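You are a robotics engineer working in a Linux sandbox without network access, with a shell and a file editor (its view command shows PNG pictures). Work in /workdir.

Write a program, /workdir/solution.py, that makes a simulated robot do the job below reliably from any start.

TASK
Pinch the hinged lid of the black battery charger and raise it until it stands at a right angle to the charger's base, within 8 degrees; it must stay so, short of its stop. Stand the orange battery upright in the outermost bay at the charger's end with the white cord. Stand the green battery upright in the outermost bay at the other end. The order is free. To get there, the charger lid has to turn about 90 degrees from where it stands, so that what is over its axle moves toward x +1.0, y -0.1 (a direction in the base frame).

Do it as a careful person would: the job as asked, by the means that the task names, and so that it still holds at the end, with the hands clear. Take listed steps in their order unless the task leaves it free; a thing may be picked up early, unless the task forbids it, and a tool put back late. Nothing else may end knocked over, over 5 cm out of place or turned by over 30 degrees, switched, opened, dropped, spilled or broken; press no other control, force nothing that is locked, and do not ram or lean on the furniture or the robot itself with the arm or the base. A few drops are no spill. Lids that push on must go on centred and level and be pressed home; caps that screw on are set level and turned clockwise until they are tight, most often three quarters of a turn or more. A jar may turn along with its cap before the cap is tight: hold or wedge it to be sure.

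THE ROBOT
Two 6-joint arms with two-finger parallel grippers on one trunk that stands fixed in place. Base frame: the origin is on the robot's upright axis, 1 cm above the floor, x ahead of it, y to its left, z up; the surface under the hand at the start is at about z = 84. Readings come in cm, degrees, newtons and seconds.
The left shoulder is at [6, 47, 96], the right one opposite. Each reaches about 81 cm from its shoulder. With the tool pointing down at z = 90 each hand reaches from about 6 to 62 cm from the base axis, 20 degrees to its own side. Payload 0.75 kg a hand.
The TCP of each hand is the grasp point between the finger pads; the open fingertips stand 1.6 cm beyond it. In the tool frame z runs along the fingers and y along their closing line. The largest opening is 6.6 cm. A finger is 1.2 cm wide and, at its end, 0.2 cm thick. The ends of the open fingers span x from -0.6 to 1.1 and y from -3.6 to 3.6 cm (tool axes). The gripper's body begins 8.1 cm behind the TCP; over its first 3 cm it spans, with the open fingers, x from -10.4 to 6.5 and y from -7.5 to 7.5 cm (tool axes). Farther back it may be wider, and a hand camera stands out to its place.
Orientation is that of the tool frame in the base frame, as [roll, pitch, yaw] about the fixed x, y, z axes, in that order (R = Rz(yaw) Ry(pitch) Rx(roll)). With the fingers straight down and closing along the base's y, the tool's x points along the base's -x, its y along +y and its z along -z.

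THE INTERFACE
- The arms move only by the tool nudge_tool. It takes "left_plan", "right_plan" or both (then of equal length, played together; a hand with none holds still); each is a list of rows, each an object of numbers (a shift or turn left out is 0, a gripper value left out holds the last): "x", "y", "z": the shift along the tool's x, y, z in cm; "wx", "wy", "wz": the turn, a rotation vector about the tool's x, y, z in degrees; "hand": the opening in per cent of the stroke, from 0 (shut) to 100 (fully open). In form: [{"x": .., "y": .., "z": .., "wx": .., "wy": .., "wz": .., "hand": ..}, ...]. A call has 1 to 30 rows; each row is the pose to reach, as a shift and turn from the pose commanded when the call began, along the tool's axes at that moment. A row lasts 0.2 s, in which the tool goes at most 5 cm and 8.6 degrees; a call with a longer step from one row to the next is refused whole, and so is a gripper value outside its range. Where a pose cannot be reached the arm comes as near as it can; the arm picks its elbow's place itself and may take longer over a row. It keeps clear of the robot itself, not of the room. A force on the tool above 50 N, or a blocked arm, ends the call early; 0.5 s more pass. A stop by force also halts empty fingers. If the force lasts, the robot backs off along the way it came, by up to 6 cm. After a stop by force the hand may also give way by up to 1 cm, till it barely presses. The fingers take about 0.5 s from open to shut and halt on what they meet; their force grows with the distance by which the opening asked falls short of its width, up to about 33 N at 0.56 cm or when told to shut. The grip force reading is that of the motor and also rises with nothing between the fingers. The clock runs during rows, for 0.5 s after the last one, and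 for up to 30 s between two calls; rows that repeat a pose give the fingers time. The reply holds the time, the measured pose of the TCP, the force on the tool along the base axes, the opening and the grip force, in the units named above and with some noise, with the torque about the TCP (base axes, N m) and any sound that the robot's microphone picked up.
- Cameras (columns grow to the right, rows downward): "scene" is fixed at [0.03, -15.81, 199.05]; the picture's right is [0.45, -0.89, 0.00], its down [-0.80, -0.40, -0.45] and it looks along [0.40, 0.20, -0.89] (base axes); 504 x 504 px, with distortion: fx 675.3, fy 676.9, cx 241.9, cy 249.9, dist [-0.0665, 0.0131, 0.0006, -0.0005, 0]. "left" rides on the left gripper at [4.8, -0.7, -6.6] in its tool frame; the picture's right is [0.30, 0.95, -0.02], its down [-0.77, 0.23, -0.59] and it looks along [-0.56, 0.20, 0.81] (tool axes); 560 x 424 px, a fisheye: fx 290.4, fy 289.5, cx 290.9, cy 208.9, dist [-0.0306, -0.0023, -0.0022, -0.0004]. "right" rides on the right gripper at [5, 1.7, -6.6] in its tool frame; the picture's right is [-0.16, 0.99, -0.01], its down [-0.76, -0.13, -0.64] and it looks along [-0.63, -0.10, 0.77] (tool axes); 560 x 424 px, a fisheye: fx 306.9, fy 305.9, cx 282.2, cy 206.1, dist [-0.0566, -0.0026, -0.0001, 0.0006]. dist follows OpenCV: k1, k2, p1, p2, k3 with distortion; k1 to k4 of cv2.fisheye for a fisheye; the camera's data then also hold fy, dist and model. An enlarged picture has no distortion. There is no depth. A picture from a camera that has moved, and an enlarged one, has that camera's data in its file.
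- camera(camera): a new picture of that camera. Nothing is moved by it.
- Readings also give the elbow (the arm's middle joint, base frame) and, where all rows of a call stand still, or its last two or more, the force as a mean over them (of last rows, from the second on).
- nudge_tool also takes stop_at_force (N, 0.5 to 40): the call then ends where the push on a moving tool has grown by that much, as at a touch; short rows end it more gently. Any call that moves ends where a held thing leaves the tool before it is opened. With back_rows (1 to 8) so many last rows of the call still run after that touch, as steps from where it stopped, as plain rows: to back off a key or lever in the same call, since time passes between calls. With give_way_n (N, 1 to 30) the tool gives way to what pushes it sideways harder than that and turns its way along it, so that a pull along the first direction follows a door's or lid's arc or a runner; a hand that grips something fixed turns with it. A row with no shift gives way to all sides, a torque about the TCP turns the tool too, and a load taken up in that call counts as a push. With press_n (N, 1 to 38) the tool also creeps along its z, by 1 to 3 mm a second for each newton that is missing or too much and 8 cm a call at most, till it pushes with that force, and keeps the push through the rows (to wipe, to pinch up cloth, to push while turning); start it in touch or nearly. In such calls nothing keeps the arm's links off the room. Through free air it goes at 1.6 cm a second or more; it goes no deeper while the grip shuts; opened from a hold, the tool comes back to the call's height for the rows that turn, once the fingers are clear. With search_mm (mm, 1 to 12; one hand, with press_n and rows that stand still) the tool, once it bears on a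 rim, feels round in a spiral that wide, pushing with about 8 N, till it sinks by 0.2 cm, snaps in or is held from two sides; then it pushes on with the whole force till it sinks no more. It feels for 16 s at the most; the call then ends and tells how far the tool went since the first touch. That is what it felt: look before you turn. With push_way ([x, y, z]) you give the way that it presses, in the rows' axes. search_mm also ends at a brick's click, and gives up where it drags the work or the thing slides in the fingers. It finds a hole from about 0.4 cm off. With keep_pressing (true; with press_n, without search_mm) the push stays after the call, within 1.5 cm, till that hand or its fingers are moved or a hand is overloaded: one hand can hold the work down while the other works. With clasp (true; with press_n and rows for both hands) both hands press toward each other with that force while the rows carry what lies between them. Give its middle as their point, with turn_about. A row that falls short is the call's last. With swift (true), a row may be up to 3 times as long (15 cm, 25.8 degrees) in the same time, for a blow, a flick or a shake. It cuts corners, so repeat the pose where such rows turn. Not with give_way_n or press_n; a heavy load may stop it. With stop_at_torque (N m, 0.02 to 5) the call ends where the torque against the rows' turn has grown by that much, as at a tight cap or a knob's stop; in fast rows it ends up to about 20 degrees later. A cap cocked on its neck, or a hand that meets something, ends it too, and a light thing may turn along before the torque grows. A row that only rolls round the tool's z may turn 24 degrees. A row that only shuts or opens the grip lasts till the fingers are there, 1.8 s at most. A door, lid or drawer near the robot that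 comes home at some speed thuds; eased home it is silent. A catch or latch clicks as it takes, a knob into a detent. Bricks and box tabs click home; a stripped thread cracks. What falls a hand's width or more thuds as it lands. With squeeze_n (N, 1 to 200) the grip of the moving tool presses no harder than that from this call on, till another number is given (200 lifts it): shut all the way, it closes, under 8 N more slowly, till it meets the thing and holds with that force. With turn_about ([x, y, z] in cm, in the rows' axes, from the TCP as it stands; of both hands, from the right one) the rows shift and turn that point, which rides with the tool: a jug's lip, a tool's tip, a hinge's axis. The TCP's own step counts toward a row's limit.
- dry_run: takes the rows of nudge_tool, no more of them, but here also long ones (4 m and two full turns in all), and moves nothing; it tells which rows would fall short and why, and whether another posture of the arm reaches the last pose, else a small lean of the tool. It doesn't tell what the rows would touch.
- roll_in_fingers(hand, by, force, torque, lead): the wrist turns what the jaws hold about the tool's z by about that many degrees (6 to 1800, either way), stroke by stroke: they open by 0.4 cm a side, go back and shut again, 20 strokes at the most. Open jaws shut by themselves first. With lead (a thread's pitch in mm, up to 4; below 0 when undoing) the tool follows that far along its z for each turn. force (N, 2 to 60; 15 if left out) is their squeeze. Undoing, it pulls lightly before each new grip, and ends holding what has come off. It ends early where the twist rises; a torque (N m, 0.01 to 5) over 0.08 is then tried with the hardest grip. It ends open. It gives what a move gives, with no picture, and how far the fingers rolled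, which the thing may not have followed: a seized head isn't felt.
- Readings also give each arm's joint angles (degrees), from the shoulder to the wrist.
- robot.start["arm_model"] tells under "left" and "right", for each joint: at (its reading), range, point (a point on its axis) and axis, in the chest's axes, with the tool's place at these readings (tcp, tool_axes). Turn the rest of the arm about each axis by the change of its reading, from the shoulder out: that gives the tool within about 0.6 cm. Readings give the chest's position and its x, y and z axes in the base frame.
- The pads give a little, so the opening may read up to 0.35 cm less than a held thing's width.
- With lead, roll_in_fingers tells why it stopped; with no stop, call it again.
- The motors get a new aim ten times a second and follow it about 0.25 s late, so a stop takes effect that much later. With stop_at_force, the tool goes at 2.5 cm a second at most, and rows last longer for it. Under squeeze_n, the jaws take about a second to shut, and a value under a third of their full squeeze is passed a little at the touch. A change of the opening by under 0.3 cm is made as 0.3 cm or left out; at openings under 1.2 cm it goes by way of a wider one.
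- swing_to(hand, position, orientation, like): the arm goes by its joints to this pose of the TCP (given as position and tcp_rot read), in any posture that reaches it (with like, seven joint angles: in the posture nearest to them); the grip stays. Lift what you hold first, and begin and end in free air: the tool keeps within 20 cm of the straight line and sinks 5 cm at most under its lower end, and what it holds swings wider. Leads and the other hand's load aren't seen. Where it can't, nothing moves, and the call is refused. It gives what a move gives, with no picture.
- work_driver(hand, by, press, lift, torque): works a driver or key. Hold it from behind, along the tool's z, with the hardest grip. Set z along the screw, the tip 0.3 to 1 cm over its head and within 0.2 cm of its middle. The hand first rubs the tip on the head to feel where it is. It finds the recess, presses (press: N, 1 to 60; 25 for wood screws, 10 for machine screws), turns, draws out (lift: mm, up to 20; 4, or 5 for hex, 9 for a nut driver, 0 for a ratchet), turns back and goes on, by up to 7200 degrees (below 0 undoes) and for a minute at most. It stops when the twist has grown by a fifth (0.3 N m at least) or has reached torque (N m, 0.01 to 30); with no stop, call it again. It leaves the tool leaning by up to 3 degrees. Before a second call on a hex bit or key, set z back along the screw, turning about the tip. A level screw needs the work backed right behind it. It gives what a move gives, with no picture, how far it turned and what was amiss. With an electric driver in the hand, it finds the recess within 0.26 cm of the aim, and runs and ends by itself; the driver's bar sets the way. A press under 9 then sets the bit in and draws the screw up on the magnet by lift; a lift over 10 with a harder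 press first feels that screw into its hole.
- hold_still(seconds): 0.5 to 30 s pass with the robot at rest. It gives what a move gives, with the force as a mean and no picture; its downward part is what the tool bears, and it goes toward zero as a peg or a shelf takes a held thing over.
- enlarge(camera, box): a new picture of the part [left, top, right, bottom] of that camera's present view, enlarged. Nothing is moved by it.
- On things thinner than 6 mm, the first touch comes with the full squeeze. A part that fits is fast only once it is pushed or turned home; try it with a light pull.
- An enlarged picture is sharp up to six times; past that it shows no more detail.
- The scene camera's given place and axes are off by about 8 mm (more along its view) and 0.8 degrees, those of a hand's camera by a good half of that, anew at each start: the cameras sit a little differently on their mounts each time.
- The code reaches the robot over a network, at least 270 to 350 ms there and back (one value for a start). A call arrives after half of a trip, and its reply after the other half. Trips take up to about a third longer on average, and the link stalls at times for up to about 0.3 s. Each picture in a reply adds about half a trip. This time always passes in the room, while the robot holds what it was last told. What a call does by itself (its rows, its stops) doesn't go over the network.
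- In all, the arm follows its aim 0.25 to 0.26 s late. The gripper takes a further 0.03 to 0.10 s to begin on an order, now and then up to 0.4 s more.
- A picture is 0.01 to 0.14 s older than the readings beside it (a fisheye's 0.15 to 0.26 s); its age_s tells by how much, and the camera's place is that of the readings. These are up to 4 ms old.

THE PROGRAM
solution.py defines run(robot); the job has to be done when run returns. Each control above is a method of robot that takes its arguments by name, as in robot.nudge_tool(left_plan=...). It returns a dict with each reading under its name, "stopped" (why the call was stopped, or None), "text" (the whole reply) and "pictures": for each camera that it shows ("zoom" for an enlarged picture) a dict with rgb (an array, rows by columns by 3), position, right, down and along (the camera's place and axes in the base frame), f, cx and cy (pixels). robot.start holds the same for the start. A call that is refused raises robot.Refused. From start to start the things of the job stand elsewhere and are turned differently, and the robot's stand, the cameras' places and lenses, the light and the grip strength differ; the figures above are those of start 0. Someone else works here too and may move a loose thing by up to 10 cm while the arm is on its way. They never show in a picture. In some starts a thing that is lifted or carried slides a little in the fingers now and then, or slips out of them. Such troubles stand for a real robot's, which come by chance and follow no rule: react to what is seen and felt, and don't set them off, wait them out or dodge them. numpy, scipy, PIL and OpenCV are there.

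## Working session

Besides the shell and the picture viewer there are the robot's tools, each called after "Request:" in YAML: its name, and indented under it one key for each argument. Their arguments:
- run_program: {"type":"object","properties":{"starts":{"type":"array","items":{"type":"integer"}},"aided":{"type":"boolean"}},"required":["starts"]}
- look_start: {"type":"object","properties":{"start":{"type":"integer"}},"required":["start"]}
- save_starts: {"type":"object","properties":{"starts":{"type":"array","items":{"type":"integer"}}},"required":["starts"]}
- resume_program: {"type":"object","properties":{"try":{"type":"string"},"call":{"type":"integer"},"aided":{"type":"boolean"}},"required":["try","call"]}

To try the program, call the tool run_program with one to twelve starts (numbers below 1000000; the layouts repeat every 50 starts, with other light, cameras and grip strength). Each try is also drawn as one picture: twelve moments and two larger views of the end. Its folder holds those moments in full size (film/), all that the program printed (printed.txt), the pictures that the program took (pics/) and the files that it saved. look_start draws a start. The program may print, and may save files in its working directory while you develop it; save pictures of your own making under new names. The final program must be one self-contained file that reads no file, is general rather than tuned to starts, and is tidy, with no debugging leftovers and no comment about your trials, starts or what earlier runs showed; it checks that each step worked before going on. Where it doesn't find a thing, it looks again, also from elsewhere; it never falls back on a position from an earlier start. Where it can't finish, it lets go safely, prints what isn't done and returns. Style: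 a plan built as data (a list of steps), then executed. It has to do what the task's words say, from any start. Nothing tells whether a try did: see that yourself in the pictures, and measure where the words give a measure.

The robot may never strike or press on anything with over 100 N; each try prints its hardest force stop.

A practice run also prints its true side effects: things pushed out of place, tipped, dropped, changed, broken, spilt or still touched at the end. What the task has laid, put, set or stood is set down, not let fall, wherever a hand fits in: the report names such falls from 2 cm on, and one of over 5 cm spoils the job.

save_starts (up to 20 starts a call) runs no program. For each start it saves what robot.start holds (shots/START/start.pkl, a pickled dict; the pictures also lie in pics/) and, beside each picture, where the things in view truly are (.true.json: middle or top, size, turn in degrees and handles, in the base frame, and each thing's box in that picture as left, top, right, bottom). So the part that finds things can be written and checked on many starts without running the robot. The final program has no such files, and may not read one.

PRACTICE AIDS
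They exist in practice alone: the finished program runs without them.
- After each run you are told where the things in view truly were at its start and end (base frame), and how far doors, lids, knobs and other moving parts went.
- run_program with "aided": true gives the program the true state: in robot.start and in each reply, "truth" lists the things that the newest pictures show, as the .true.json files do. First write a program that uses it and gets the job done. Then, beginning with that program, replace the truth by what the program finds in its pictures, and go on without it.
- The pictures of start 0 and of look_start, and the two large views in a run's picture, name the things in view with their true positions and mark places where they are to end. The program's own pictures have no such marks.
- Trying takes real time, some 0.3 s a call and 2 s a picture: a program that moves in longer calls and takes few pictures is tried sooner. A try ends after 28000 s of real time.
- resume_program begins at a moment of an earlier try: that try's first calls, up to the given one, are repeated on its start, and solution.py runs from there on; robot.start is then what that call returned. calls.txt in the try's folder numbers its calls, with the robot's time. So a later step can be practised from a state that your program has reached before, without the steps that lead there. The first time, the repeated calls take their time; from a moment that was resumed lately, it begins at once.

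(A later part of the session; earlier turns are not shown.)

Request:
run_program:
  starts: [1300,1401,1517,1623,1727,1837,1934,2019,2121,999920,2325,2405]

```text
start 1300: the program ran to its end; ended at 407 s after 233 calls; force stops 0; side effects: none; picture: runs/022_start1300/film.png
truly, at the start (base frame, cm): charger lid middle [54.2, 0.9, 91.2], turned to -0.0 degrees (shut 0.0, open 100.0); rechargeable battery middle [46.3, 15.4, 86.6], turned -33.0 degrees; first charger bay top [53.5, 4.6, 85.2], turned -96.0 degrees; rechargeable battery middle [50.1, -15.2, 86.6], turned -171.0 degrees; fourth charger bay top [52.8, -2.6, 85.2], turned -96.0 degrees; battery charger cord middle [55.8, -4.0, 87.3]; battery charger middle [53.2, 1.0, 87.5], turned -96.0 degrees; battery charger plug middle [58.1, -9.6, 86.2], turned -96.0 degrees; torch switch middle [59.6, -18.7, 88.9], slid to 0.0 (shut 0.0, open 0.8); torch crank middle [62.5, -13.5, 90.5], turned to 0.0 degrees (shut 0.0, open 360.0); dynamo torch middle [61.8, -16.8, 86.5], turned -139.0 degrees
truly, at the end (base frame, cm): charger lid middle [56.9, 0.8, 94.0], turned to 89.8 degrees (shut 0.0, open 100.0); rechargeable battery middle [53.6, 4.9, 87.8], turned -28.0 degrees; first charger bay top [53.6, 4.8, 85.2], turned -97.0 degrees; rechargeable battery middle [52.7, -2.2, 87.8], turned -150.0 degrees; fourth charger bay top [52.7, -2.3, 85.2], turned -97.0 degrees; torch switch middle [59.6, -18.7, 88.9], slid to 0.0 (shut 0.0, open 0.8); soap flaker crank middle [64.7, -38.4, 93.8], turned to 0.0 degrees (shut 0.0, open 360.0); fourth charger contact middle [55.7, -2.7, 95.0], slid to -0.0 (shut 0.0, open 0.4); dynamo torch middle [61.8, -16.8, 86.5], turned -139.0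 degrees; first charger contact middle [56.6, 4.5, 95.0], slid to -0.0 (shut 0.0, open 0.4); battery charger plug middle [58.0, -9.5, 86.2], turned -97.0 degrees; torch crank middle [62.5, -13.5, 90.5], turned to 0.0 degrees (shut 0.0, open 360.0); second charger contact middle [56.3, 2.1, 95.0], slid to -0.0 (shut 0.0, open 0.4); third charger contact middle [56.0, -0.3, 95.0], slid to -0.0 (shut 0.0, open 0.4); battery charger cord middle [55.7, -3.8, 87.2]
truly, parts that move: charger lid turns from 0 (shut) to 100 (open) degrees: -0 at the start, -0 to 89.9 on the way, 89.8 at the end; torch switch slides from 0 (shut) to 8 (open) mm: 0 at the start, 0 to 0 on the way, 0 at the end; torch crank turns from 0 (shut) to 360 (open) degrees: 0 at the start, 0 to 0 on the way, 0 at the end; soap flaker crank turns from 0 (shut) to 360 (open) degrees: 0 at the start, 0 to 0 on the way, 0 at the end; flake drawer slides from 0 (shut) to 80 (open) mm: 0 at the start, 0 to 0 on the way, 0 at the end; stain spray trigger turns from 0 (shut) to 18 (open) degrees: -0 at the start, -0 to -0 on the way, -0 at the end; first charger contact slides from 0 (shut) to 4 (open) mm: -0 at the start, -0 to -0 on the way, -0 at the end; fourth charger contact slides from 0 (shut) to 4 (open) mm: -0 at the start, -0 to -0 on the way, -0 at the end
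lid 89.6 wall 679

start 1401: the program ran to its end; ended at 369 s after 192 calls; force stops 0; side effects: none; picture: runs/022_start1401/film.png
truly, at the start (base frame, cm): charger lid middle [48.1, 4.4, 92.0], turned to -0.0 degrees (shut 0.0, open 100.0); rechargeable battery middle [35.3, 15.2, 87.3], turned 2.0 degrees; first charger bay top [46.9, 7.9, 86.0], turned -86.0 degrees; rechargeable battery middle [42.0, -14.4, 87.3], turned 69.0 degrees; battery charger middle [47.2, 4.3, 88.2], turned -86.0 degrees; battery charger cord middle [50.6, -0.1, 88.1]; battery charger plug middle [53.7, -5.3, 87.0], turned -86.0 degrees; torch switch middle [62.9, -7.7, 89.6], slid to 0.0 (shut 0.0, open 0.8); torch crank middle [65.4, -2.3, 91.3], turned to 0.0 degrees (shut 0.0, open 360.0); linen napkin middle [66.2, 18.7, 84.9], its own corners [[51.6, 29.3, 84.9], [55.7, 4.0, 84.9], [80.8, 8.3, 84.9], [76.6, 33.1, 84.9]], 98% lying open; dynamo torch middle [64.9, -5.7, 87.3], turned -135.0 degrees
truly, at the end (base frame, cm): charger lid middle [51.4, 4.7, 94.8], turned to 86.0 degrees (shut 0.0, open 100.0); rechargeable battery middle [47.5, 8.1, 88.5], turned 16.0 degrees; first charger bay top [47.6, 8.0, 86.0], turned -86.0 degrees; rechargeable battery middle [48.0, 0.7, 88.5], turned 100.0 degrees; fourth charger bay top [48.1, 0.8, 86.0], turned -86.0 degrees; first charger contact middle [50.3, 8.2, 95.7], slid to -0.0 (shut 0.0, open 0.4); second charger contact middle [50.5, 5.8, 95.7], slid to -0.0 (shut 0.0, open 0.4); third charger contact middle [50.7, 3.4, 95.7], slid to -0.0 (shut 0.0, open 0.4); battery charger middle [47.8, 4.4, 88.2], turned -86.0 degrees; soap flaker crank middle [65.1, -32.6, 94.6], turned to 0.0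 degrees (shut 0.0, open 360.0); fourth charger contact middle [50.8, 1.0, 95.7], slid to -0.0 (shut 0.0, open 0.4); battery charger plug middle [54.0, -5.4, 86.9], turned -92.0 degrees; battery charger cord middle [51.0, 0.0, 87.8]
truly, parts that move: charger lid turns from 0 (shut) to 100 (open) degrees: -0 at the start, -0 to 86.1 on the way, 86 at the end; torch switch slides from 0 (shut) to 8 (open) mm: 0 at the start, 0 to 0 on the way, 0 at the end; torch crank turns from 0 (shut) to 360 (open) degrees: 0 at the start, 0 to 0 on the way, 0 at the end; soap flaker crank turns from 0 (shut) to 360 (open) degrees: 0 at the start, 0 to 0 on the way, 0 at the end; stain spray trigger turns from 0 (shut) to 18 (open) degrees: -0 at the start, -0 to -0 on the way, -0 at the end; fourth charger contact slides from 0 (shut) to 4 (open) mm: -0 at the start, -0 to -0 on the way, -0 at the end; first charger contact slides from 0 (shut) to 4 (open) mm: -0 at the start, -0 to -0 on the way, -0 at the end; third charger contact slides from 0 (shut) to 4 (open) mm: -0 at the start, -0 to -0 on the way, -0 at the end
lid 86.2 wall 626

start 1517: the program ran to its end; ended at 396 s after 213 calls; force stops 0; side effects: none; picture: runs/022_start1517/film.png
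truly, at the start (base frame, cm): charger lid middle [49.7, -4.3, 91.7], turned to -0.0 degrees (shut 0.0, open 100.0); rechargeable battery middle [37.0, 14.7, 87.0], turned 111.0 degrees; rechargeable battery middle [41.6, -17.1, 87.0], turned -119.0 degrees; battery charger cord middle [51.4, -8.9, 88.3]; battery charger plug middle [52.7, -14.5, 86.6], turned -100.0 degrees; battery charger middle [48.8, -4.2, 87.9], turned -95.0 degrees; torch crank middle [62.6, -14.5, 91.0], turned to 0.0 degrees (shut 0.0, open 360.0); torch switch middle [64.2, -20.2, 89.3], slid to 0.0 (shut 0.0, open 0.8); dynamo torch middle [64.4, -17.4, 87.0], turned -94.0 degrees; soap flaker crank middle [61.2, -43.2, 94.3], turned to 0.0 degrees (shut 0.0, open 360.0)
truly, at the end (base frame, cm): charger lid middle [52.7, -4.8, 94.5], turned to 88.7 degrees (shut 0.0, open 100.0); rechargeable battery middle [49.5, -0.8, 88.2], turned 136.0 degrees; first charger bay top [49.5, -0.8, 85.7], turned -97.0 degrees; rechargeable battery middle [48.5, -8.0, 88.2], turned -73.0 degrees; fourth charger bay top [48.6, -7.9, 85.7], turned -97.0 degrees; fourth charger contact middle [51.5, -8.3, 95.4], slid to -0.0 (shut 0.0, open 0.4); battery charger plug middle [53.4, -15.2, 86.6], turned -103.0 degrees; soap flaker crank middle [61.2, -43.2, 94.3], turned to 0.0 degrees (shut 0.0, open 360.0); third charger contact middle [51.8, -5.9, 95.4], slid to -0.0 (shut 0.0, open 0.4); battery charger cord middle [51.3, -9.3, 87.2]; second charger contact middle [52.1, -3.5, 95.4], slid to -0.0 (shut 0.0, open 0.4); battery charger middle [49.0, -4.4, 87.9], turned -97.0 degrees; first charger contact middle [52.4, -1.2, 95.4], slid to -0.0 (shut 0.0, open 0.4); torch switch middle [64.2, -20.2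, 89.3], slid to 0.0 (shut 0.0, open 0.8); torch crank middle [62.6, -14.5, 91.0], turned to 0.0 degrees (shut 0.0, open 360.0); dynamo torch middle [64.4, -17.4, 87.0], turned -94.0 degrees
truly, parts that move: charger lid turns from 0 (shut) to 100 (open) degrees: -0 at the start, -0 to 88.8 on the way, 88.7 at the end; torch crank turns from 0 (shut) to 360 (open) degrees: 0 at the start, 0 to 0 on the way, 0 at the end; torch switch slides from 0 (shut) to 8 (open) mm: 0 at the start, 0 to 0 on the way, 0 at the end; soap flaker crank turns from 0 (shut) to 360 (open) degrees: 0 at the start, 0 to 0 on the way, 0 at the end; third charger contact slides from 0 (shut) to 4 (open) mm: -0 at the start, -0 to -0 on the way, -0 at the end; flake drawer slides from 0 (shut) to 80 (open) mm: 0 at the start, 0 to 0 on the way, 0 at the end; fourth charger contact slides from 0 (shut) to 4 (open) mm: -0 at the start, -0 to -0 on the way, -0 at the end; stain spray trigger turns from 0 (shut) to 18 (open) degrees: -0 at the start, -0 to -0 on the way, -0 at the end
lid 88.7 wall 701

start 1623: the program ran to its end; ended at 420 s after 229 calls; force stops 0; side effects: none; picture: runs/022_start1623/film.png
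truly, at the start (base frame, cm): charger lid middle [51.1, -5.8, 92.3], turned to -0.0 degrees (shut 0.0, open 100.0); rechargeable battery middle [42.1, 8.9, 87.7], turned 164.0 degrees; first charger bay top [50.5, -2.1, 86.3], turned -96.0 degrees; rechargeable battery middle [44.1, -17.0, 87.7], turned -76.0 degrees; fourth charger bay top [49.8, -9.3, 86.3], turned -96.0 degrees; battery charger middle [50.2, -5.7, 88.6], turned -96.0 degrees; battery charger cord middle [52.7, -10.7, 88.4]; battery charger plug middle [54.9, -16.3, 87.3], turned -97.0 degrees; torch crank middle [65.2, -17.9, 91.6], turned to 0.0 degrees (shut 0.0, open 360.0)
truly, at the end (base frame, cm): charger lid middle [53.8, -6.0, 95.1], turned to 89.4 degrees (shut 0.0, open 100.0); rechargeable battery middle [50.6, -1.9, 88.9], turned -171.0 degrees; first charger bay top [50.6, -2.0, 86.3], turned -97.0 degrees; rechargeable battery middle [49.6, -9.1, 88.9], turned -52.0 degrees; fourth charger bay top [49.7, -9.2, 86.3], turned -97.0 degrees; fourth charger contact middle [52.7, -9.5, 96.1], slid to -0.0 (shut 0.0, open 0.4); battery charger plug middle [54.8, -16.3, 87.3], turned -97.0 degrees; third charger contact middle [53.0, -7.1, 96.1], slid to -0.0 (shut 0.0, open 0.4); battery charger cord middle [52.7, -10.6, 88.4]; soap flaker crank middle [61.1, -45.2, 94.9], turned to 0.0 degrees (shut 0.0, open 360.0); second charger contact middle [53.3, -4.7, 96.1], slid to -0.0 (shut 0.0, open 0.4); battery charger middle [50.1, -5.6, 88.6], turned -97.0 degrees; first charger contact middle [53.5, -2.4, 96.1], slid to -0.0 (shut 0.0, open 0.4); torch switch middle [65.4, -23.8, 90.0], slid to 0.0 (shut 0.0, open 0.8); torch crank middle [65.2, -17.9, 91.6], turned to 0.0 degrees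 (shut 0.0, open 360.0); dynamo torch middle [66.3, -21.1, 87.6], turned -108.0 degrees
truly, parts that move: charger lid turns from 0 (shut) to 100 (open) degrees: -0 at the start, -0 to 89.5 on the way, 89.4 at the end; torch crank turns from 0 (shut) to 360 (open) degrees: 0 at the start, 0 to 0 on the way, 0 at the end; soap flaker crank turns from 0 (shut) to 360 (open) degrees: 0 at the start, 0 to 0 on the way, 0 at the end; torch switch slides from 0 (shut) to 8 (open) mm: 0 at the start, 0 to 0 on the way, 0 at the end; third charger contact slides from 0 (shut) to 4 (open) mm: -0 at the start, -0 to -0 on the way, -0 at the end; first charger contact slides from 0 (shut) to 4 (open) mm: -0 at the start, -0 to -0 on the way, -0 at the end; fourth charger contact slides from 0 (shut) to 4 (open) mm: -0 at the start, -0 to -0 on the way, -0 at the end; second charger contact slides from 0 (shut) to 4 (open) mm: -0 at the start, -0 to -0 on the way, -0 at the end
Trouble: the orange battery is not where it was
lid 89.3 wall 676

start 1727: the program ran to its end; ended at 442 s after 257 calls; force stops 0; side effects: none; picture: runs/022_start1727/film.png
truly, at the start (base frame, cm): charger lid middle [50.6, 3.3, 92.4], turned to -0.0 degrees (shut 0.0, open 100.0); rechargeable battery middle [39.7, 22.7, 87.7], turned 82.0 degrees; first charger bay top [49.3, 6.8, 86.4], turned -84.0 degrees; rechargeable battery middle [36.2, -17.7, 87.7], turned 129.0 degrees; fourth charger bay top [50.1, -0.4, 86.4], turned -84.0 degrees; battery charger middle [49.7, 3.2, 88.6], turned -84.0 degrees; battery charger cord middle [53.3, -1.1, 88.5]; battery charger plug middle [56.6, -6.1, 87.3], turned -84.0 degrees; torch crank middle [62.0, -10.8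, 91.7], turned to 0.0 degrees (shut 0.0, open 360.0); torch switch middle [61.9, -16.7, 90.0], slid to 0.0 (shut 0.0, open 0.8); dynamo torch middle [62.9, -14.1, 87.7], turned -111.0 degrees
truly, at the end (base frame, cm): charger lid middle [53.6, 3.7, 95.2], turned to 88.5 degrees (shut 0.0, open 100.0); rechargeable battery middle [49.5, 7.1, 88.9], turned 69.0 degrees; first charger bay top [49.6, 7.0, 86.4], turned -85.0 degrees; rechargeable battery middle [50.2, -0.1, 88.9], turned 168.0 degrees; fourth charger bay top [50.2, -0.2, 86.4], turned -85.0 degrees; first charger contact middle [52.5, 7.2, 96.1], slid to -0.0 (shut 0.0, open 0.4); second charger contact middle [52.7, 4.8, 96.1], slid to -0.0 (shut 0.0, open 0.4); third charger contact middle [52.9, 2.5, 96.1], slid to -0.0 (shut 0.0, open 0.4); torch switch middle [61.9, -16.7, 90.0], slid to 0.0 (shut 0.0, open 0.8); battery charger middle [49.9, 3.4, 88.6], turned -85.0 degrees; fourth charger contact middle [53.1, 0.1, 96.1], slid to -0.0 (shut 0.0, open 0.4); torch crank middle [62.0, -10.8, 91.7], turned to 0.0 degrees (shut 0.0, open 360.0); battery charger plug middle [57.2, -6.2, 87.3], turned -85.0 degrees; soap flaker crank middle [69.2, -32.9, 95.0], turned to 0.0 degrees (shut 0.0, open 360.0); scrubbing brush middle [52.5, 61.7, 87.1], turned -10.0 degrees; dynamo torch middle [62.9, -14.1, 87.7], turned -111.0 degrees
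truly, parts that move: charger lid turns from 0 (shut) to 100 (open) degrees: -0 at the start, -0 to 88.5 on the way, 88.5 at the end; torch crank turns from 0 (shut) to 360 (open) degrees: 0 at the start, 0 to 0 on the way, 0 at the end; torch switch slides from 0 (shut) to 8 (open) mm: 0 at the start, 0 to 0 on the way, 0 at the end; soap flaker crank turns from 0 (shut) to 360 (open) degrees: 0 at the start, 0 to 0 on the way, 0 at the end; fourth charger contact slides from 0 (shut) to 4 (open) mm: -0 at the start, -0 to -0 on the way, -0 at the end; stain spray trigger turns from 0 (shut) to 18 (open) degrees: -0 at the start, -0 to -0 on the way, -0 at the end; peg jaw turns from 0 (shut) to 20 (open) degrees: -0 at the start, -0 to -0 on the way, -0 at the end; first charger contact slides from 0 (shut) to 4 (open) mm: -0 at the start, -0 to -0 on the way, -0 at the end
lid 88.3 wall 707

start 1837: the program ran to its end; ended at 451 s after 262 calls; force stops 0; side effects: none; picture: runs/022_start1837/film.png
truly, at the start (base frame, cm): charger lid middle [45.6, 6.0, 91.8], turned to -0.0 degrees (shut 0.0, open 100.0); rechargeable battery middle [38.9, 16.4, 87.1], turned 127.0 degrees; first charger bay top [44.4, 9.5, 85.8], turned -86.0 degrees; rechargeable battery middle [43.0, -13.3, 87.1], turned -177.0 degrees; fourth charger bay top [44.9, 2.3, 85.8], turned -86.0 degrees; battery charger cord middle [48.0, 1.5, 87.9]; battery charger middle [44.6, 5.9, 88.0], turned -86.0 degrees; battery charger plug middle [51.1, -3.7, 86.7], turned -87.0 degrees; torch crank middle [61.6, -3.7, 91.1], turned to 0.0 degrees (shut 0.0, open 360.0); torch switch middle [65.1, -8.5, 89.4], slid to 0.0 (shut 0.0, open 0.8); linen napkin middle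 [63.7, 20.2, 84.7], its own corners [[49.1, 30.8, 84.6], [53.2, 5.6, 84.6], [78.2, 9.8, 84.6], [74.2, 34.5, 84.6]], 98% lying open; dynamo torch middle [64.3, -5.8, 87.1], turned -75.0 degrees; soap flaker crank middle [62.3, -31.0, 94.4], turned to 0.0 degrees (shut 0.0, open 360.0)
truly, at the end (base frame, cm): charger lid middle [48.5, 6.2, 94.6], turned to 89.8 degrees (shut 0.0, open 100.0); rechargeable battery middle [44.5, 9.6, 88.3], turned 136.0 degrees; first charger bay top [44.5, 9.6, 85.8], turned -87.0 degrees; rechargeable battery middle [44.9, 2.5, 88.3], turned -149.0 degrees; fourth charger bay top [45.0, 2.4, 85.8], turned -87.0 degrees; first charger contact middle [47.6, 9.8, 95.5], slid to -0.0 (shut 0.0, open 0.4); second charger contact middle [47.7, 7.4, 95.5], slid to -0.0 (shut 0.0, open 0.4); third charger contact middle [47.8, 5.0, 95.5], slid to -0.0 (shut 0.0, open 0.4); soap flaker crank middle [62.3, -31.0, 94.4], turned to 0.0 degrees (shut 0.0, open 360.0); battery charger middle [44.8, 6.0, 88.0], turned -87.0 degrees; fourth charger contact middle [48.0, 2.6, 95.5], slid to -0.0 (shut 0.0, open 0.4); battery charger plug middle [51.2, -3.7, 86.7], turned -87.0 degrees; battery charger cord middle [48.1, 1.5, 87.9]; linen napkin middle [63.7, 20.2, 84.7], its own corners [[49.1, 30.8, 84.6], [53.2, 5.6, 84.6], [78.2, 9.8, 84.6], [74.2, 34.5, 84.6]], 98% lying open
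truly, parts that move: charger lid turns from 0 (shut) to 100 (open) degrees: -0 at the start, -0 to 90.1 on the way, 89.8 at the end; torch crank turns from 0 (shut) to 360 (open) degrees: 0 at the start, 0 to 0 on the way, 0 at the end; torch switch slides from 0 (shut) to 8 (open) mm: 0 at the start, 0 to 0 on the way, 0 at the end; soap flaker crank turns from 0 (shut) to 360 (open) degrees: 0 at the start, 0 to 0 on the way, 0 at the end; stain spray trigger turns from 0 (shut) to 18 (open) degrees: -0 at the start, -0 to -0 on the way, -0 at the end; sprayer trigger button slides from 0 (shut) to 4 (open) mm: -0 at the start, -0 to -0 on the way, -0 at the end; fourth charger contact slides from 0 (shut) to 4 (open) mm: -0 at the start, -0 to -0 on the way, -0 at the end; third charger contact slides from 0 (shut) to 4 (open) mm: -0 at the start, -0 to -0 on the way, -0 at the end
lid 90.0 wall 743

start 1934: the program ran to its end; ended at 402 s after 228 calls; force stops 0; side effects: none; picture: runs/022_start1934/film.png
truly, at the start (base frame, cm): charger lid middle [49.3, 4.4, 91.3], turned to -0.0 degrees (shut 0.0, open 100.0); rechargeable battery middle [38.1, 28.9, 86.7], turned -137.0 degrees; first charger bay top [48.4, 8.0, 85.3], turned -91.0 degrees; rechargeable battery middle [45.8, -5.1, 86.7], turned 130.0 degrees; fourth charger bay top [48.2, 0.8, 85.3], turned -91.0 degrees; battery charger cord middle [51.3, -0.3, 87.4]; battery charger middle [48.3, 4.4, 87.6], turned -91.0 degrees; battery charger plug middle [54.0, -5.7, 86.3], turned -92.0 degrees; torch crank middle [64.6, -11.8, 90.6], turned to 0.0 degrees (shut 0.0, open 360.0); torch switch middle [63.3, -17.6, 89.0], slid to 0.0 (shut 0.0, open 0.8); dynamo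 torch middle [64.8, -15.2, 86.6], turned -123.0 degrees
truly, at the end (base frame, cm): charger lid middle [52.4, 4.4, 94.1], turned to 88.6 degrees (shut 0.0, open 100.0); rechargeable battery middle [48.9, 8.3, 87.9], turned -130.0 degrees; first charger bay top [49.0, 8.3, 85.3], turned -94.0 degrees; rechargeable battery middle [48.3, 1.0, 87.9], turned 98.0 degrees; fourth charger bay top [48.4, 1.1, 85.3], turned -94.0 degrees; first charger contact middle [51.9, 8.0, 95.1], slid to -0.0 (shut 0.0, open 0.4); soap flaker crank middle [62.7, -33.9, 93.9], turned to 0.0 degrees (shut 0.0, open 360.0); second charger contact middle [51.7, 5.6, 95.1], slid to -0.0 (shut 0.0, open 0.4); third charger contact middle [51.5, 3.2, 95.1], slid to -0.0 (shut 0.0, open 0.4); battery charger middle [48.7, 4.7, 87.6], turned -94.0 degrees; fourth charger contact middle [51.3, 0.9, 95.1], slid to -0.0 (shut 0.0, open 0.4); battery charger plug middle [53.9, -5.7, 86.3], turned -94.0 degrees; torch switch middle [63.3, -17.6, 89.0], slid to 0.0 (shut 0.0, open 0.8); battery charger cord middle [51.5, -0.2, 87.4]
truly, parts that move: charger lid turns from 0 (shut) to 100 (open) degrees: -0 at the start, -0 to 88.6 on the way, 88.6 at the end; torch crank turns from 0 (shut) to 360 (open) degrees: 0 at the start, 0 to 0 on the way, 0 at the end; torch switch slides from 0 (shut) to 8 (open) mm: 0 at the start, 0 to 0 on the way, 0 at the end; soap flaker crank turns from 0 (shut) to 360 (open) degrees: 0 at the start, 0 to 0 on the way, 0 at the end; stain spray trigger turns from 0 (shut) to 18 (open) degrees: -0 at the start, -0 to -0 on the way, -0 at the end; first charger contact slides from 0 (shut) to 4 (open) mm: -0 at the start, -0 to -0 on the way, -0 at the end;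 second charger contact slides from 0 (shut) to 4 (open) mm: -0 at the start, -0 to -0 on the way, -0 at the end; fourth charger contact slides from 0 (shut) to 4 (open) mm: -0 at the start, -0 to -0 on the way, -0 at the end
lid 88.9 wall 644

start 2019: the program ran to its end; ended at 366 s after 201 calls; force stops 0; side effects: none; picture: runs/022_start2019/film.png
truly, at the start (base frame, cm): charger lid middle [46.3, 5.0, 91.5], turned to -0.0 degrees (shut 0.0, open 100.0); rechargeable battery middle [27.8, 14.4, 86.9], turned 58.0 degrees; first charger bay top [45.6, 8.7, 85.5], turned -95.0 degrees; rechargeable battery middle [41.9, -9.4, 86.9], turned -26.0 degrees; fourth charger bay top [45.0, 1.5, 85.5], turned -95.0 degrees; battery charger middle [45.3, 5.1, 87.8], turned -95.0 degrees; battery charger cord middle [48.0, 0.2, 87.6]; battery charger plug middle [50.4, -5.3, 86.5], turned -95.0 degrees; torch crank middle [59.1, -11.6, 90.8], turned to 0.0 degrees (shut 0.0, open 360.0); torch switch middle [57.8, -17.4, 89.2], slid to 0.0 (shut 0.0, open 0.8); dynamo torch middle [59.3, -15.0, 86.8], turned -123.0 degrees; soap flaker crank middle [57.5, -34.0, 94.1], turned to 0.0 degrees (shut 0.0, open 360.0); linen napkin middle [66.3, 16.4, 84.5], its own corners [[53.4, 29.1, 84.4], [53.7, 3.6, 84.4], [79.1, 4.1, 84.4], [78.7, 29.1, 84.4]], 98% lying open
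truly, at the end (base frame, cm): charger lid middle [49.2, 4.8, 94.3], turned to 91.3 degrees (shut 0.0, open 100.0); rechargeable battery middle [45.6, 8.6, 88.1], turned 90.0 degrees; first charger bay top [45.6, 8.6, 85.5], turned -93.0 degrees; rechargeable battery middle [45.3, 1.5, 88.1], turned -7.0 degrees; fourth charger bay top [45.2, 1.4, 85.5], turned -93.0 degrees; soap flaker crank middle [57.5, -34.0, 94.1], turned to 0.0 degrees (shut 0.0, open 360.0); first charger contact middle [48.7, 8.5, 95.3], slid to -0.0 (shut 0.0, open 0.4); second charger contact middle [48.6, 6.1, 95.3], slid to -0.0 (shut 0.0, open 0.4); third charger contact middle [48.5, 3.7, 95.3], slid to -0.0 (shut 0.0, open 0.4); torch switch middle [57.8, -17.4, 89.2], slid to 0.0 (shut 0.0, open 0.8); battery charger middle [45.4, 5.0, 87.8], turned -93.0 degrees; fourth charger contact middle [48.3, 1.3, 95.3], slid to -0.0 (shut 0.0, open 0.4); battery charger plug middle [50.4, -5.3, 86.5], turned -96.0 degrees; torch crank middle [59.1, -11.6, 90.8], turned to 0.0 degrees (shut 0.0, open 360.0); dynamo torch middle [59.3, -15.0, 86.8], turned -123.0 degrees; flake drawer middle [65.2, -34.7, 87.1], slid to 0.0 (shut 0.0, open 8.0)
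truly, parts that move: charger lid turns from 0 (shut) to 100 (open) degrees: -0 at the start, -0 to 91.3 on the way, 91.3 at the end; torch crank turns from 0 (shut) to 360 (open) degrees: 0 at the start, 0 to 0 on the way, 0 at the end; torch switch slides from 0 (shut) to 8 (open) mm: 0 at the start, 0 to 0 on the way, 0 at the end; soap flaker crank turns from 0 (shut) to 360 (open) degrees: 0 at the start, 0 to 0 on the way, 0 at the end; flake drawer slides from 0 (shut) to 80 (open) mm: 0 at the start, 0 to 0 on the way, 0 at the end; fourth charger contact slides from 0 (shut) to 4 (open) mm: -0 at the start, -0 to -0 on the way, -0 at the end; stain spray trigger turns from 0 (shut) to 18 (open) degrees: -0 at the start, -0 to -0 on the way, -0 at the end; first charger contact slides from 0 (shut) to 4 (open) mm: -0 at the start, -0 to -0 on the way, -0 at the end
lid 90.6 wall 609

start 2121: the program ran to its end; ended at 388 s after 214 calls; force stops 0; side effects: none; picture: runs/022_start2121/film.png
truly, at the start (base frame, cm): charger lid middle [55.7, -3.1, 93.0], turned to -0.0 degrees (shut 0.0, open 100.0); rechargeable battery middle [51.7, 15.0, 88.3], turned 113.0 degrees; first charger bay top [54.5, 0.4, 87.0], turned -86.0 degrees; rechargeable battery middle [46.1, -24.0, 88.3], turned 97.0 degrees; fourth charger bay top [55.0, -6.8, 87.0], turned -86.0 degrees; battery charger middle [54.7, -3.2, 89.2], turned -86.0 degrees; battery charger cord middle [58.1, -7.6, 89.1]; battery charger plug middle [61.3, -12.8, 87.9], turned -86.0 degrees
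truly, at the end (base frame, cm): charger lid middle [58.6, -3.0, 95.8], turned to 88.8 degrees (shut 0.0, open 100.0); rechargeable battery middle [54.6, 0.4, 89.5], turned 103.0 degrees; first charger bay top [54.6, 0.3, 87.0], turned -85.0 degrees; rechargeable battery middle [55.1, -6.8, 89.5], turned 85.0 degrees; fourth charger bay top [55.2, -6.8, 87.0], turned -85.0 degrees; fourth charger contact middle [58.1, -6.6, 96.7], slid to -0.0 (shut 0.0, open 0.4); third charger contact middle [57.9, -4.2, 96.7], slid to -0.0 (shut 0.0, open 0.4); battery charger plug middle [62.1, -13.2, 87.9], turned -87.0 degrees; battery charger cord middle [58.4, -7.8, 88.6]; second charger contact middle [57.7, -1.8, 96.7], slid to -0.0 (shut 0.0, open 0.4); battery charger middle [54.9, -3.3, 89.2], turned -85.0 degrees; first charger contact middle [57.5, 0.6, 96.7], slid to -0.0 (shut 0.0, open 0.4)
truly, parts that move: charger lid turns from 0 (shut) to 100 (open) degrees: -0 at the start, -0 to 90.1 on the way, 88.8 at the end; torch crank turns from 0 (shut) to 360 (open) degrees: 0 at the start, 0 to 0 on the way, 0 at the end; torch switch slides from 0 (shut) to 8 (open) mm: 0 at the start, 0 to 0 on the way, 0 at the end; soap flaker crank turns from 0 (shut) to 360 (open) degrees: 0 at the start, 0 to 0 on the way, 0 at the end; stain spray trigger turns from 0 (shut) to 18 (open) degrees: -0 at the start, -0 to -0 on the way, -0 at the end; peg jaw turns from 0 (shut) to 20 (open) degrees: -0 at the start, -0 to -0 on the way, -0 at the end; first charger contact slides from 0 (shut) to 4 (open) mm: -0 at the start, -0 to -0 on the way, -0 at the end; third charger contact slides from 0 (shut) to 4 (open) mm: -0 at the start, -0 to -0 on the way, -0 at the end
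lid 88.8 wall 631

start 999920: the program ran to its end; ended at 589 s after 367 calls; force stops 0; side effects: none; picture: runs/022_start999920/film.png
truly, at the start (base frame, cm): charger lid middle [45.9, 4.1, 93.0], turned to -0.0 degrees (shut 0.0, open 100.0); rechargeable battery middle [31.0, 21.0, 88.3], turned -26.0 degrees; first charger bay top [45.1, 7.7, 87.0], turned -93.0 degrees; rechargeable battery middle [39.4, -16.8, 88.3], turned -170.0 degrees; fourth charger bay top [44.8, 0.6, 87.0], turned -93.0 degrees; battery charger plug middle [46.0, -6.3, 88.0], turned -117.0 degrees; battery charger middle [45.0, 4.2, 89.2], turned -93.0 degrees; battery charger cord middle [47.1, 0.2, 89.6]; torch crank middle [58.7, -7.7, 92.2], turned to 0.0 degrees (shut 0.0, open 360.0); linen napkin middle [65.5, 16.2, 85.9], its own corners [[52.2, 28.4, 85.8], [53.4, 2.9, 85.8], [78.8, 4.3, 85.8], [77.4, 29.3, 85.8]], 98% lying open; torch switch middle [63.8, -10.8, 90.6], slid to 0.0 (shut 0.0, open 0.8); dynamo torch middle [62.0, -8.6, 88.3], turned -52.0 degrees; soap flaker crank middle [58.5, -34.5, 95.6], turned to 0.0 degrees (shut 0.0, open 360.0)
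truly, at the end (base frame, cm): charger lid middle [49.1, 4.3, 95.8], turned to 89.2 degrees (shut 0.0, open 100.0); rechargeable battery middle [45.6, 8.1, 89.5], turned 11.0 degrees; first charger bay top [45.7, 8.1, 87.0], turned -94.0 degrees; rechargeable battery middle [45.0, 1.1, 89.5], turned -118.0 degrees; fourth charger bay top [45.1, 1.0, 87.0], turned -94.0 degrees; first charger contact middle [48.6, 7.9, 96.7], slid to -0.0 (shut 0.0, open 0.4); soap flaker crank middle [58.5, -34.5, 95.6], turned to 0.0 degrees (shut 0.0, open 360.0); second charger contact middle [48.4, 5.5, 96.7], slid to -0.0 (shut 0.0, open 0.4); third charger contact middle [48.3, 3.1, 96.7], slid to -0.0 (shut 0.0, open 0.4); battery charger plug middle [47.5, -6.5, 87.6], turned -103.0 degrees; battery charger middle [45.4, 4.6, 89.2], turned -94.0 degrees; fourth charger contact middle [48.1, 0.7, 96.7], slid to -0.0 (shut 0.0, open 0.4); battery charger cord middle [48.2, -0.1, 90.1]; torch crank middle [58.7, -7.7, 92.2], turned to 0.0 degrees (shut 0.0, open 360.0); flake drawer middle [66.3, -34.9, 88.5], slid to 0.0 (shut 0.0, open 8.0)
truly, parts that move: charger lid turns from 0 (shut) to 100 (open) degrees: -0 at the start, -0 to 89.3 on the way, 89.2 at the end; torch crank turns from 0 (shut) to 360 (open) degrees: 0 at the start, 0 to 0 on the way, 0 at the end; torch switch slides from 0 (shut) to 8 (open) mm: 0 at the start, 0 to 0 on the way, 0 at the end; soap flaker crank turns from 0 (shut) to 360 (open) degrees: 0 at the start, 0 to 0 on the way, 0 at the end; flake drawer slides from 0 (shut) to 80 (open) mm: 0 at the start, 0 to 0 on the way, 0 at the end; first charger contact slides from 0 (shut) to 4 (open) mm: -0 at the start, -0 to -0 on the way, -0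 at the end; third charger contact slides from 0 (shut) to 4 (open) mm: -0 at the start, -0 to -0 on the way, -0 at the end; second charger contact slides from 0 (shut) to 4 (open) mm: -0 at the start, -0 to -0 on the way, -0 at the end
lid 88.8 wall 932

start 2325: the program ran to its end; ended at 427 s after 255 calls; force stops 0; side effects: none; picture: runs/022_start2325/film.png
truly, at the start (base frame, cm): charger lid middle [46.0, 0.5, 91.5], turned to -0.0 degrees (shut 0.0, open 100.0); rechargeable battery middle [36.9, 24.3, 86.8], turned -161.0 degrees; first charger bay top [45.1, 4.1, 85.5], turned -90.0 degrees; rechargeable battery middle [37.9, -5.7, 86.8], turned 103.0 degrees; fourth charger bay top [45.0, -3.1, 85.5], turned -90.0 degrees; battery charger cord middle [48.1, -4.2, 87.6]; battery charger middle [45.1, 0.5, 87.7], turned -90.0 degrees; battery charger plug middle [50.9, -9.5, 86.5], turned -91.0 degrees; torch crank middle [55.4, -14.1, 90.8], turned to 0.0 degrees (shut 0.0, open 360.0); torch switch middle [54.6, -20.0, 89.1], slid to 0.0 (shut 0.0, open 0.8); dynamo torch middle [55.9, -17.5, 86.8], turned -117.0 degrees; linen napkin middle [65.1, 13.4, 84.4], its own corners [[51.2, 25.1, 84.4], [53.6, -0.4, 84.4], [78.8, 2.1, 84.4], [76.5, 27.0, 84.4]], 98% lying open
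truly, at the end (base frame, cm): charger lid middle [48.9, 0.5, 94.3], turned to 90.4 degrees (shut 0.0, open 100.0); rechargeable battery middle [45.1, 4.2, 88.0], turned -151.0 degrees; first charger bay top [45.2, 4.1, 85.5], turned -90.0 degrees; rechargeable battery middle [45.1, -3.1, 88.0], turned 100.0 degrees; fourth charger bay top [45.1, -3.1, 85.5], turned -90.0 degrees; torch switch middle [54.6, -20.0, 89.1], slid to 0.0 (shut 0.0, open 0.8); first charger contact middle [48.2, 4.1, 95.3], slid to -0.0 (shut 0.0, open 0.4); soap flaker crank middle [60.2, -37.6, 94.1], turned to 0.0 degrees (shut 0.0, open 360.0); torch crank middle [55.4, -14.1, 90.8], turned to 0.0 degrees (shut 0.0, open 360.0); fourth charger contact middle [48.2, -3.1, 95.3], slid to -0.0 (shut 0.0, open 0.4); battery charger plug middle [50.9, -9.5, 86.5], turned -91.0 degrees; dynamo torch middle [55.9, -17.5, 86.8], turned -117.0 degrees; second charger contact middle [48.2, 1.7, 95.3], slid to -0.0 (shut 0.0, open 0.4); third charger contact middle [48.2, -0.7, 95.3], slid to -0.0 (shut 0.0, open 0.4); battery charger cord middle [48.2, -4.2, 87.6]; battery charger middle [45.1, 0.5, 87.7], turned -90.0 degrees
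truly, parts that move: charger lid turns from 0 (shut) to 100 (open) degrees: -0 at the start, -0 to 90.4 on the way, 90.4 at the end; torch crank turns from 0 (shut) to 360 (open) degrees: 0 at the start, 0 to 0 on the way, 0 at the end; torch switch slides from 0 (shut) to 8 (open) mm: 0 at the start, 0 to 0 on the way, 0 at the end; soap flaker crank turns from 0 (shut) to 360 (open) degrees: 0 at the start, 0 to 0 on the way, 0 at the end; stain spray trigger turns from 0 (shut) to 18 (open) degrees: -0 at the start, -0 to -0 on the way, -0 at the end; flake drawer slides from 0 (shut) to 80 (open) mm: 0 at the start, 0 to 0 on the way, 0 at the end; fourth charger contact slides from 0 (shut) to 4 (open) mm: -0 at the start, -0 to -0 on the way, -0 at the end; first charger contact slides from 0 (shut) to 4 (open) mm: -0 at the start, -0 to -0 on the way, -0 at the end
lid 90.3 wall 717

start 2405: the program ran to its end; ended at 354 s after 199 calls; force stops 0; side effects: none; picture: runs/022_start2405/film.png
truly, at the start (base frame, cm): charger lid middle [50.1, 1.3, 92.8], turned to -0.0 degrees (shut 0.0, open 100.0); rechargeable battery middle [49.9, 17.5, 88.1], turned 112.0 degrees; first charger bay top [49.5, 5.0, 86.8], turned -96.0 degrees; rechargeable battery middle [29.3, -7.2, 88.1], turned 174.0 degrees; fourth charger bay top [48.8, -2.2, 86.8], turned -96.0 degrees; battery charger cord middle [51.7, -3.6, 88.8]; battery charger middle [49.1, 1.4, 89.0], turned -96.0 degrees; battery charger plug middle [53.9, -9.2, 87.7], turned -97.0 degrees; torch crank middle [62.2, -8.6, 92.0], turned to 0.0 degrees (shut 0.0, open 360.0); torch switch middle [66.7, -12.5, 90.4], slid to 0.0 (shut 0.0, open 0.8); dynamo torch middle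 [65.3, -10.0, 88.1], turned -61.0 degrees
truly, at the end (base frame, cm): charger lid middle [53.3, 1.4, 95.5], turned to 91.4 degrees (shut 0.0, open 100.0); rechargeable battery middle [49.9, 5.4, 89.3], turned 120.0 degrees; first charger bay top [49.9, 5.3, 86.8], turned -96.0 degrees; rechargeable battery middle [49.2, -1.8, 89.3], turned -157.0 degrees; fourth charger bay top [49.2, -1.8, 86.8], turned -96.0 degrees; soap flaker crank middle [60.3, -38.1, 95.4], turned to 0.0 degrees (shut 0.0, open 360.0); first charger contact middle [53.0, 5.0, 96.5], slid to -0.0 (shut 0.0, open 0.4); battery charger plug middle [53.9, -9.2, 87.7], turned -101.0 degrees; fourth charger contact middle [52.3, -2.1, 96.5], slid to -0.0 (shut 0.0, open 0.4); second charger contact middle [52.8, 2.6, 96.5], slid to -0.0 (shut 0.0, open 0.4); battery charger cord middle [52.1, -3.2, 88.9]; third charger contact middle [52.5, 0.2, 96.5], slid to -0.0 (shut 0.0, open 0.4); battery charger middle [49.5, 1.7, 89.0], turned -96.0 degrees; grater drum middle [68.9, -39.0, 99.1], turned to 0.0 degrees (shut 0.0, open 360.0); torch crank middle [62.2, -8.6, 92.0], turned to 0.0 degrees (shut 0.0, open 360.0)
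truly, parts that move: charger lid turns from 0 (shut) to 100 (open) degrees: -0 at the start, -0 to 91.4 on the way, 91.4 at the end; torch crank turns from 0 (shut) to 360 (open) degrees: 0 at the start, 0 to 0 on the way, 0 at the end; torch switch slides from 0 (shut) to 8 (open) mm: 0 at the start, 0 to 0 on the way, 0 at the end; soap flaker crank turns from 0 (shut) to 360 (open) degrees: 0 at the start, 0 to 0 on the way, 0 at the end; grater drum turns from 0 (shut) to 360 (open) degrees: 0 at the start, 0 to 0 on the way, 0 at the end; first charger contact slides from 0 (shut) to 4 (open) mm: -0 at the start, -0 to -0 on the way, -0 at the end; third charger contact slides from 0 (shut) to 4 (open) mm: -0 at the start, -0 to -0 on the way, -0 at the end; fourth charger contact slides from 0 (shut) to 4 (open) mm: -0 at the start, -0 to -0 on the way, -0 at the end
lid 92.1 wall 586
```

```bash
cd /workdir && ls && ls dev && ls runs | tail -15 && cat dev/build.sh && cat runs/022_start1623/trace.txt | head -80
```

```text
dev
dev_v1
dev_v2
dev_v3
dev_v4
pics
runs
shots
solution.py
start0
summ.py
an3.py
an4.py
an5.py
an7.py
arm.py
arm0.py
ba.pkl
ba.py
base.py
build.sh
camvar.py
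cord1.py
cord2.py
cord3.py
cord4.py
cords.pkl
debug.py
diag.py
e1.py
e2.py
e3.py
e4.py
e5.py
e6.py
e7.py
e8.py
ed.py
faults.py
find.py
fing.py
fing2.py
fing3.py
hand.py
job.py
kin.py
l1.py
l2.py
lib0.py
mkfaults.py
mont.py
o1.py
o2.py
pin.py
pl1.py
plan.py
show.py
show2.py
util.py
v1.py
v2.py
v3.py
v4.py
v5.py
vis.py
021_start735
021_start804
021_start926
022_start1300
022_start1401
022_start1517
022_start1623
022_start1727
022_start1837
022_start1934
022_start2019
022_start2121
022_start2325
022_start2405
022_start999920
cd /workdir/dev; cat vis.py hand.py find.py arm.py plan.py job.py $1 > ../solution.py; python3 -m py_compile ../solution.py; rm -rf ../__pycache__
   fit#0 calibrate [ 0.03 -0.33 -0.72] [ 0.1 -0.  -0. ] sup 0.94
   fit#1 calibrate [-0.5  -0.03  0.12] [ 0.2  0.1 -0.3] sup 0.94
   fit#2 fit_charger [-0.17 -0.26 -0.31] [0.3 0.8 2.1] sup 0.71
   fit#3 fit_charger [ 1.48 -0.34 -0.71] [0.6 1.9 0.3] sup 0.67
  sight left [-2.01  0.91 -0.07] [-0.6 -1.8  0.6]
   fit#4 fit_charger [ 1.99 -1.38 -0.57] [-2.4  0.3  1.8] sup 0.62
  sight right [-2.41  1.34 -0.13] [-0.7 -1.8  2.3]
  cord 1.0 0.042
  cord -1.0 0.239
   fit#5 survey [-0.02 -0.07  0.08] [ 2.8 -1.9 -0. ] sup 0.20
   fit#6 survey [-0.01  0.02 -0.94] [-1.5 -1.8 -0. ] sup 0.27
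   fit#7 survey [-0.02  0.01 -0.38] [-0.7 -1.  -0. ] sup 0.27
   fit#8 survey [-0.03  0.13 -0.41] [-4.3 -1.8  0. ] sup 0.26
SURVEY t 12.1 [51.01 -5.57 85.1 ] yaw -5.6 lid 0.5 cord -1 [0.53 0.18]
   fit#9 batteries_in [ 0.1   0.03 -0.14] [-0.3 -1.3  0. ] sup 0.72
  cand 0.80 orange [ -4.94 -11.93  -0.14] [0. 0. 1.] tint 0.90
   fit#10 batteries_in [-0.17 -0.07  0.19] [ 2.8 -1.5 -0. ] sup 0.43
  cand 0.58 orange [ -6.42 -12.73   0.92] [0.93 0.36 0.  ] tint 0.91
   fit#11 batteries_in [-0.17 -0.   -0.27] [3.9 0.6 0. ] sup 0.36
   fit#12 batteries_in [-0.18 -0.12  0.23] [ 0.7  1.3 -0. ] sup 0.31
   fit#13 batteries_in [-0.21  0.11 -0.27] [ 0.7 -1.5 -0. ] sup 0.23
   fit#14 batteries_in [ 0.    0.12 -0.  ] [ 0.6 -0.6 -0. ] sup 0.23
FOUND t 20.2 orange [ -4.94 -11.93  -0.14] [0. 0. 1.]
   fit#15 batteries_in [ 0.04 -0.05 -0.1 ] [ 0.4 -1.2  0. ] sup 0.68
  cand 0.75 green [-9.81 13.64 -0.1 ] [0. 0. 1.] tint 0.50
   fit#16 batteries_in [-0.47 -0.6  -0.53] [-1.6  1.2 -0. ] sup 0.20
   fit#17 batteries_in [ 0.16  0.24 -0.4 ] [-1.3  0.  -0. ] sup 0.20
   fit#18 batteries_in [0.21 0.08 0.42] [1.5 0.1 0. ] sup 0.15
   fit#19 batteries_in [ 0.2  -0.16 -0.45] [ 1.2 -0.2 -0. ] sup 0.14
   fit#20 batteries_in [ 0.04  0.1  -0.05] [-0.7  0.4  0. ] sup 0.08
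FOUND t 23.1 green [-9.81 13.64 -0.1 ] [0. 0. 1.]
   fit#21 fit_charger [-0.08  0.06 -0.09] [ 0.1 -0.5  0.1] sup 0.66
  sight right [0.26 0.19 0.24] [-1.2 -1.3  1.7]
   fit#22 fit_charger [-0.5  -0.62  0.17] [-1.3  0.4 -0.4] sup 0.55
  sight left [0.36 0.11 0.11] [-1.8 -0.7  0. ]
   fit#23 fit_charger [-0.11 -0.02  0.39] [-0.9 -0.6  0.4] sup 0.57
  sight left [ 0.55  0.08 -0.15] [-1.3  0.3 -0. ]
   fit#24 fit_charger [ 0.02  0.01 -0.01] [ 0.1  0.1 -0.1] sup 0.66
TRACK [51.03 -5.56 85.1 ] yaw -5.7
   fit#25 fit_charger [-0.33 -0.31 -0.17] [-1.8 -0.2 -0.9] sup 0.57
  sight right [0.67 0.1  0.32] [-1.2  0.6  2.1]
   fit#26 fit_charger [ 0.01 -0.04  0.05] [-0.1 -1.   0.1] sup 0.60
  sight right [0.76 0.12 0.35] [-0.4  0.7  2.7]
   fit#27 fit_charger [ 0.05  0.97 -1.16] [1.8 0.4 0.1] sup 0.55
  sight left [ 0.33 -0.14  0.41] [-0.3 -1.2 -0.4]
   fit#28 fit_charger [ 0.29 -0.9  -0.62] [-1.5  0.  -1.1] sup 0.57
  sight right [0.75 0.17 0.58] [-1.9 -0.3  2.3]
   fit#29 survey [0.   0.01 0.18] [0.  0.5 0. ] sup 0.13
   fit#30 survey [-0.02  0.03 -0.26] [-1.  -0.9  0. ] sup 0.20
   fit#31 survey [-0.    0.02 -0.21] [0.3 0.1 0. ] sup 0.19
   fit#32 survey [-0.03  0.03 -0.16] [-1.4 -0.9  0. ] sup 0.20
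SURVEY t 99.4 [50.47 -5.79 84.61] yaw -6.4 lid 89.3 cord -1 [0.54 0.18]
   fit#33 batteries_in [ 0.06  0.01 -0.07] [-0.6  1.9 -0. ] sup 0.73
  cand 0.80 orange [ -4.65 -11.91  -0.07] [0. 0. 1.] tint 0.92
   fit#34 batteries_in [-0.15  0.04  0.11] [-3.  -1.3 -0. ] sup 0.51
  cand 0.63 orange [ -5.86 -12.35   0.89] [0.97 0.26 0.  ] tint 0.90
   fit#35 batteries_in [-0.76 -0.02 -0.86] [-4.2  0.7 -0. ] sup 0.57
   fit#36 batteries_in [-0.11  0.32 -0.08] [-2.6 -1.6  0. ] sup 0.28
   fit#37 batteries_in [-0.27  0.75  0.1 ] [-0.2 -0.   0. ] sup 0.25
   fit#38 batteries_in [-0.36 -0.63 -0.22] [-3.1 -0.7 -0. ] sup 0.20
FOUND t 108.3 orange [ -4.65 -11.91  -0.07] [0. 0. 1.]
PLAN right cost 2.18 1.44 False [ 0.39  0.31 -0.87] [-12.   -7.   -0.2] [-0.  0.  1.]
   fit#39 fit_battery [-0.37  0.26  0.25] [-0.4  1.6  0. ] sup 0.75
   fit#40 fit_battery [-0.34  0.28  0.22] [-0.6  1.8  0. ] sup 0.75
   fit#41 fit_battery [-0.03 -0.02  0.12] [-0.3  2.  -0. ] sup 0.80
   fit#42 fit_battery [-0.01 -0.01  0.1 ] [-0.4  2.3 -0. ] sup 0.80
   fit#43 fit_battery [0.02 0.02 0.06] [-0.1  1.5  0. ] sup 0.78
   fit#44 fit_battery [0.03 0.02 0.05] [-0.3  2.2 -0. ] sup 0.79
PICKED right 1.22 [39. 27. 98. -5. 26.  2.] [ 0.36 -0.09 -0.34]
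   fit#45 fit_charger [-0.01  0.01  0.04] [-0.2  0.6 -0.1] sup 0.61
  sight left [-0.26 -0.27 -0.24] [-0.5 -1.5  0.4]
   fit#46 fit_charger [ 0.33 -0.24 -0.4 ] [-0.5  1.   0.1] sup 0.59
  sight right [-0.37  0.07 -0.38] [-1.2 -1.4  2.9]
   fit#47 survey [-0.   -0.02  0.08] [ 0.5 -0.2 -0. ] sup 0.13
   fit#48 survey [-0.03  0.01 -0.2 ] [-0.3 -1.   0. ] sup 0.19
   fit#49 survey [ 0.01  0.   -0.2 ] [-0.7 -0.5 -0. ] sup 0.18
   fit#50 survey [-0.02  0.05 -0.14] [-1.9 -1.6  0. ] sup 0.19
SURVEY t 148.8 [50.79 -5.62 84.91] yaw -6.2 lid 89.3 cord -1 [0.54 0.18]
   fit#51 batteries_in [-0.35 -0.1   0.4 ] [-0.8  1.7 -0. ] sup 0.31
   fit#52 batteries_in [-0.29  0.09 -0.34] [-0.6 -1.  -0. ] sup 0.19
```

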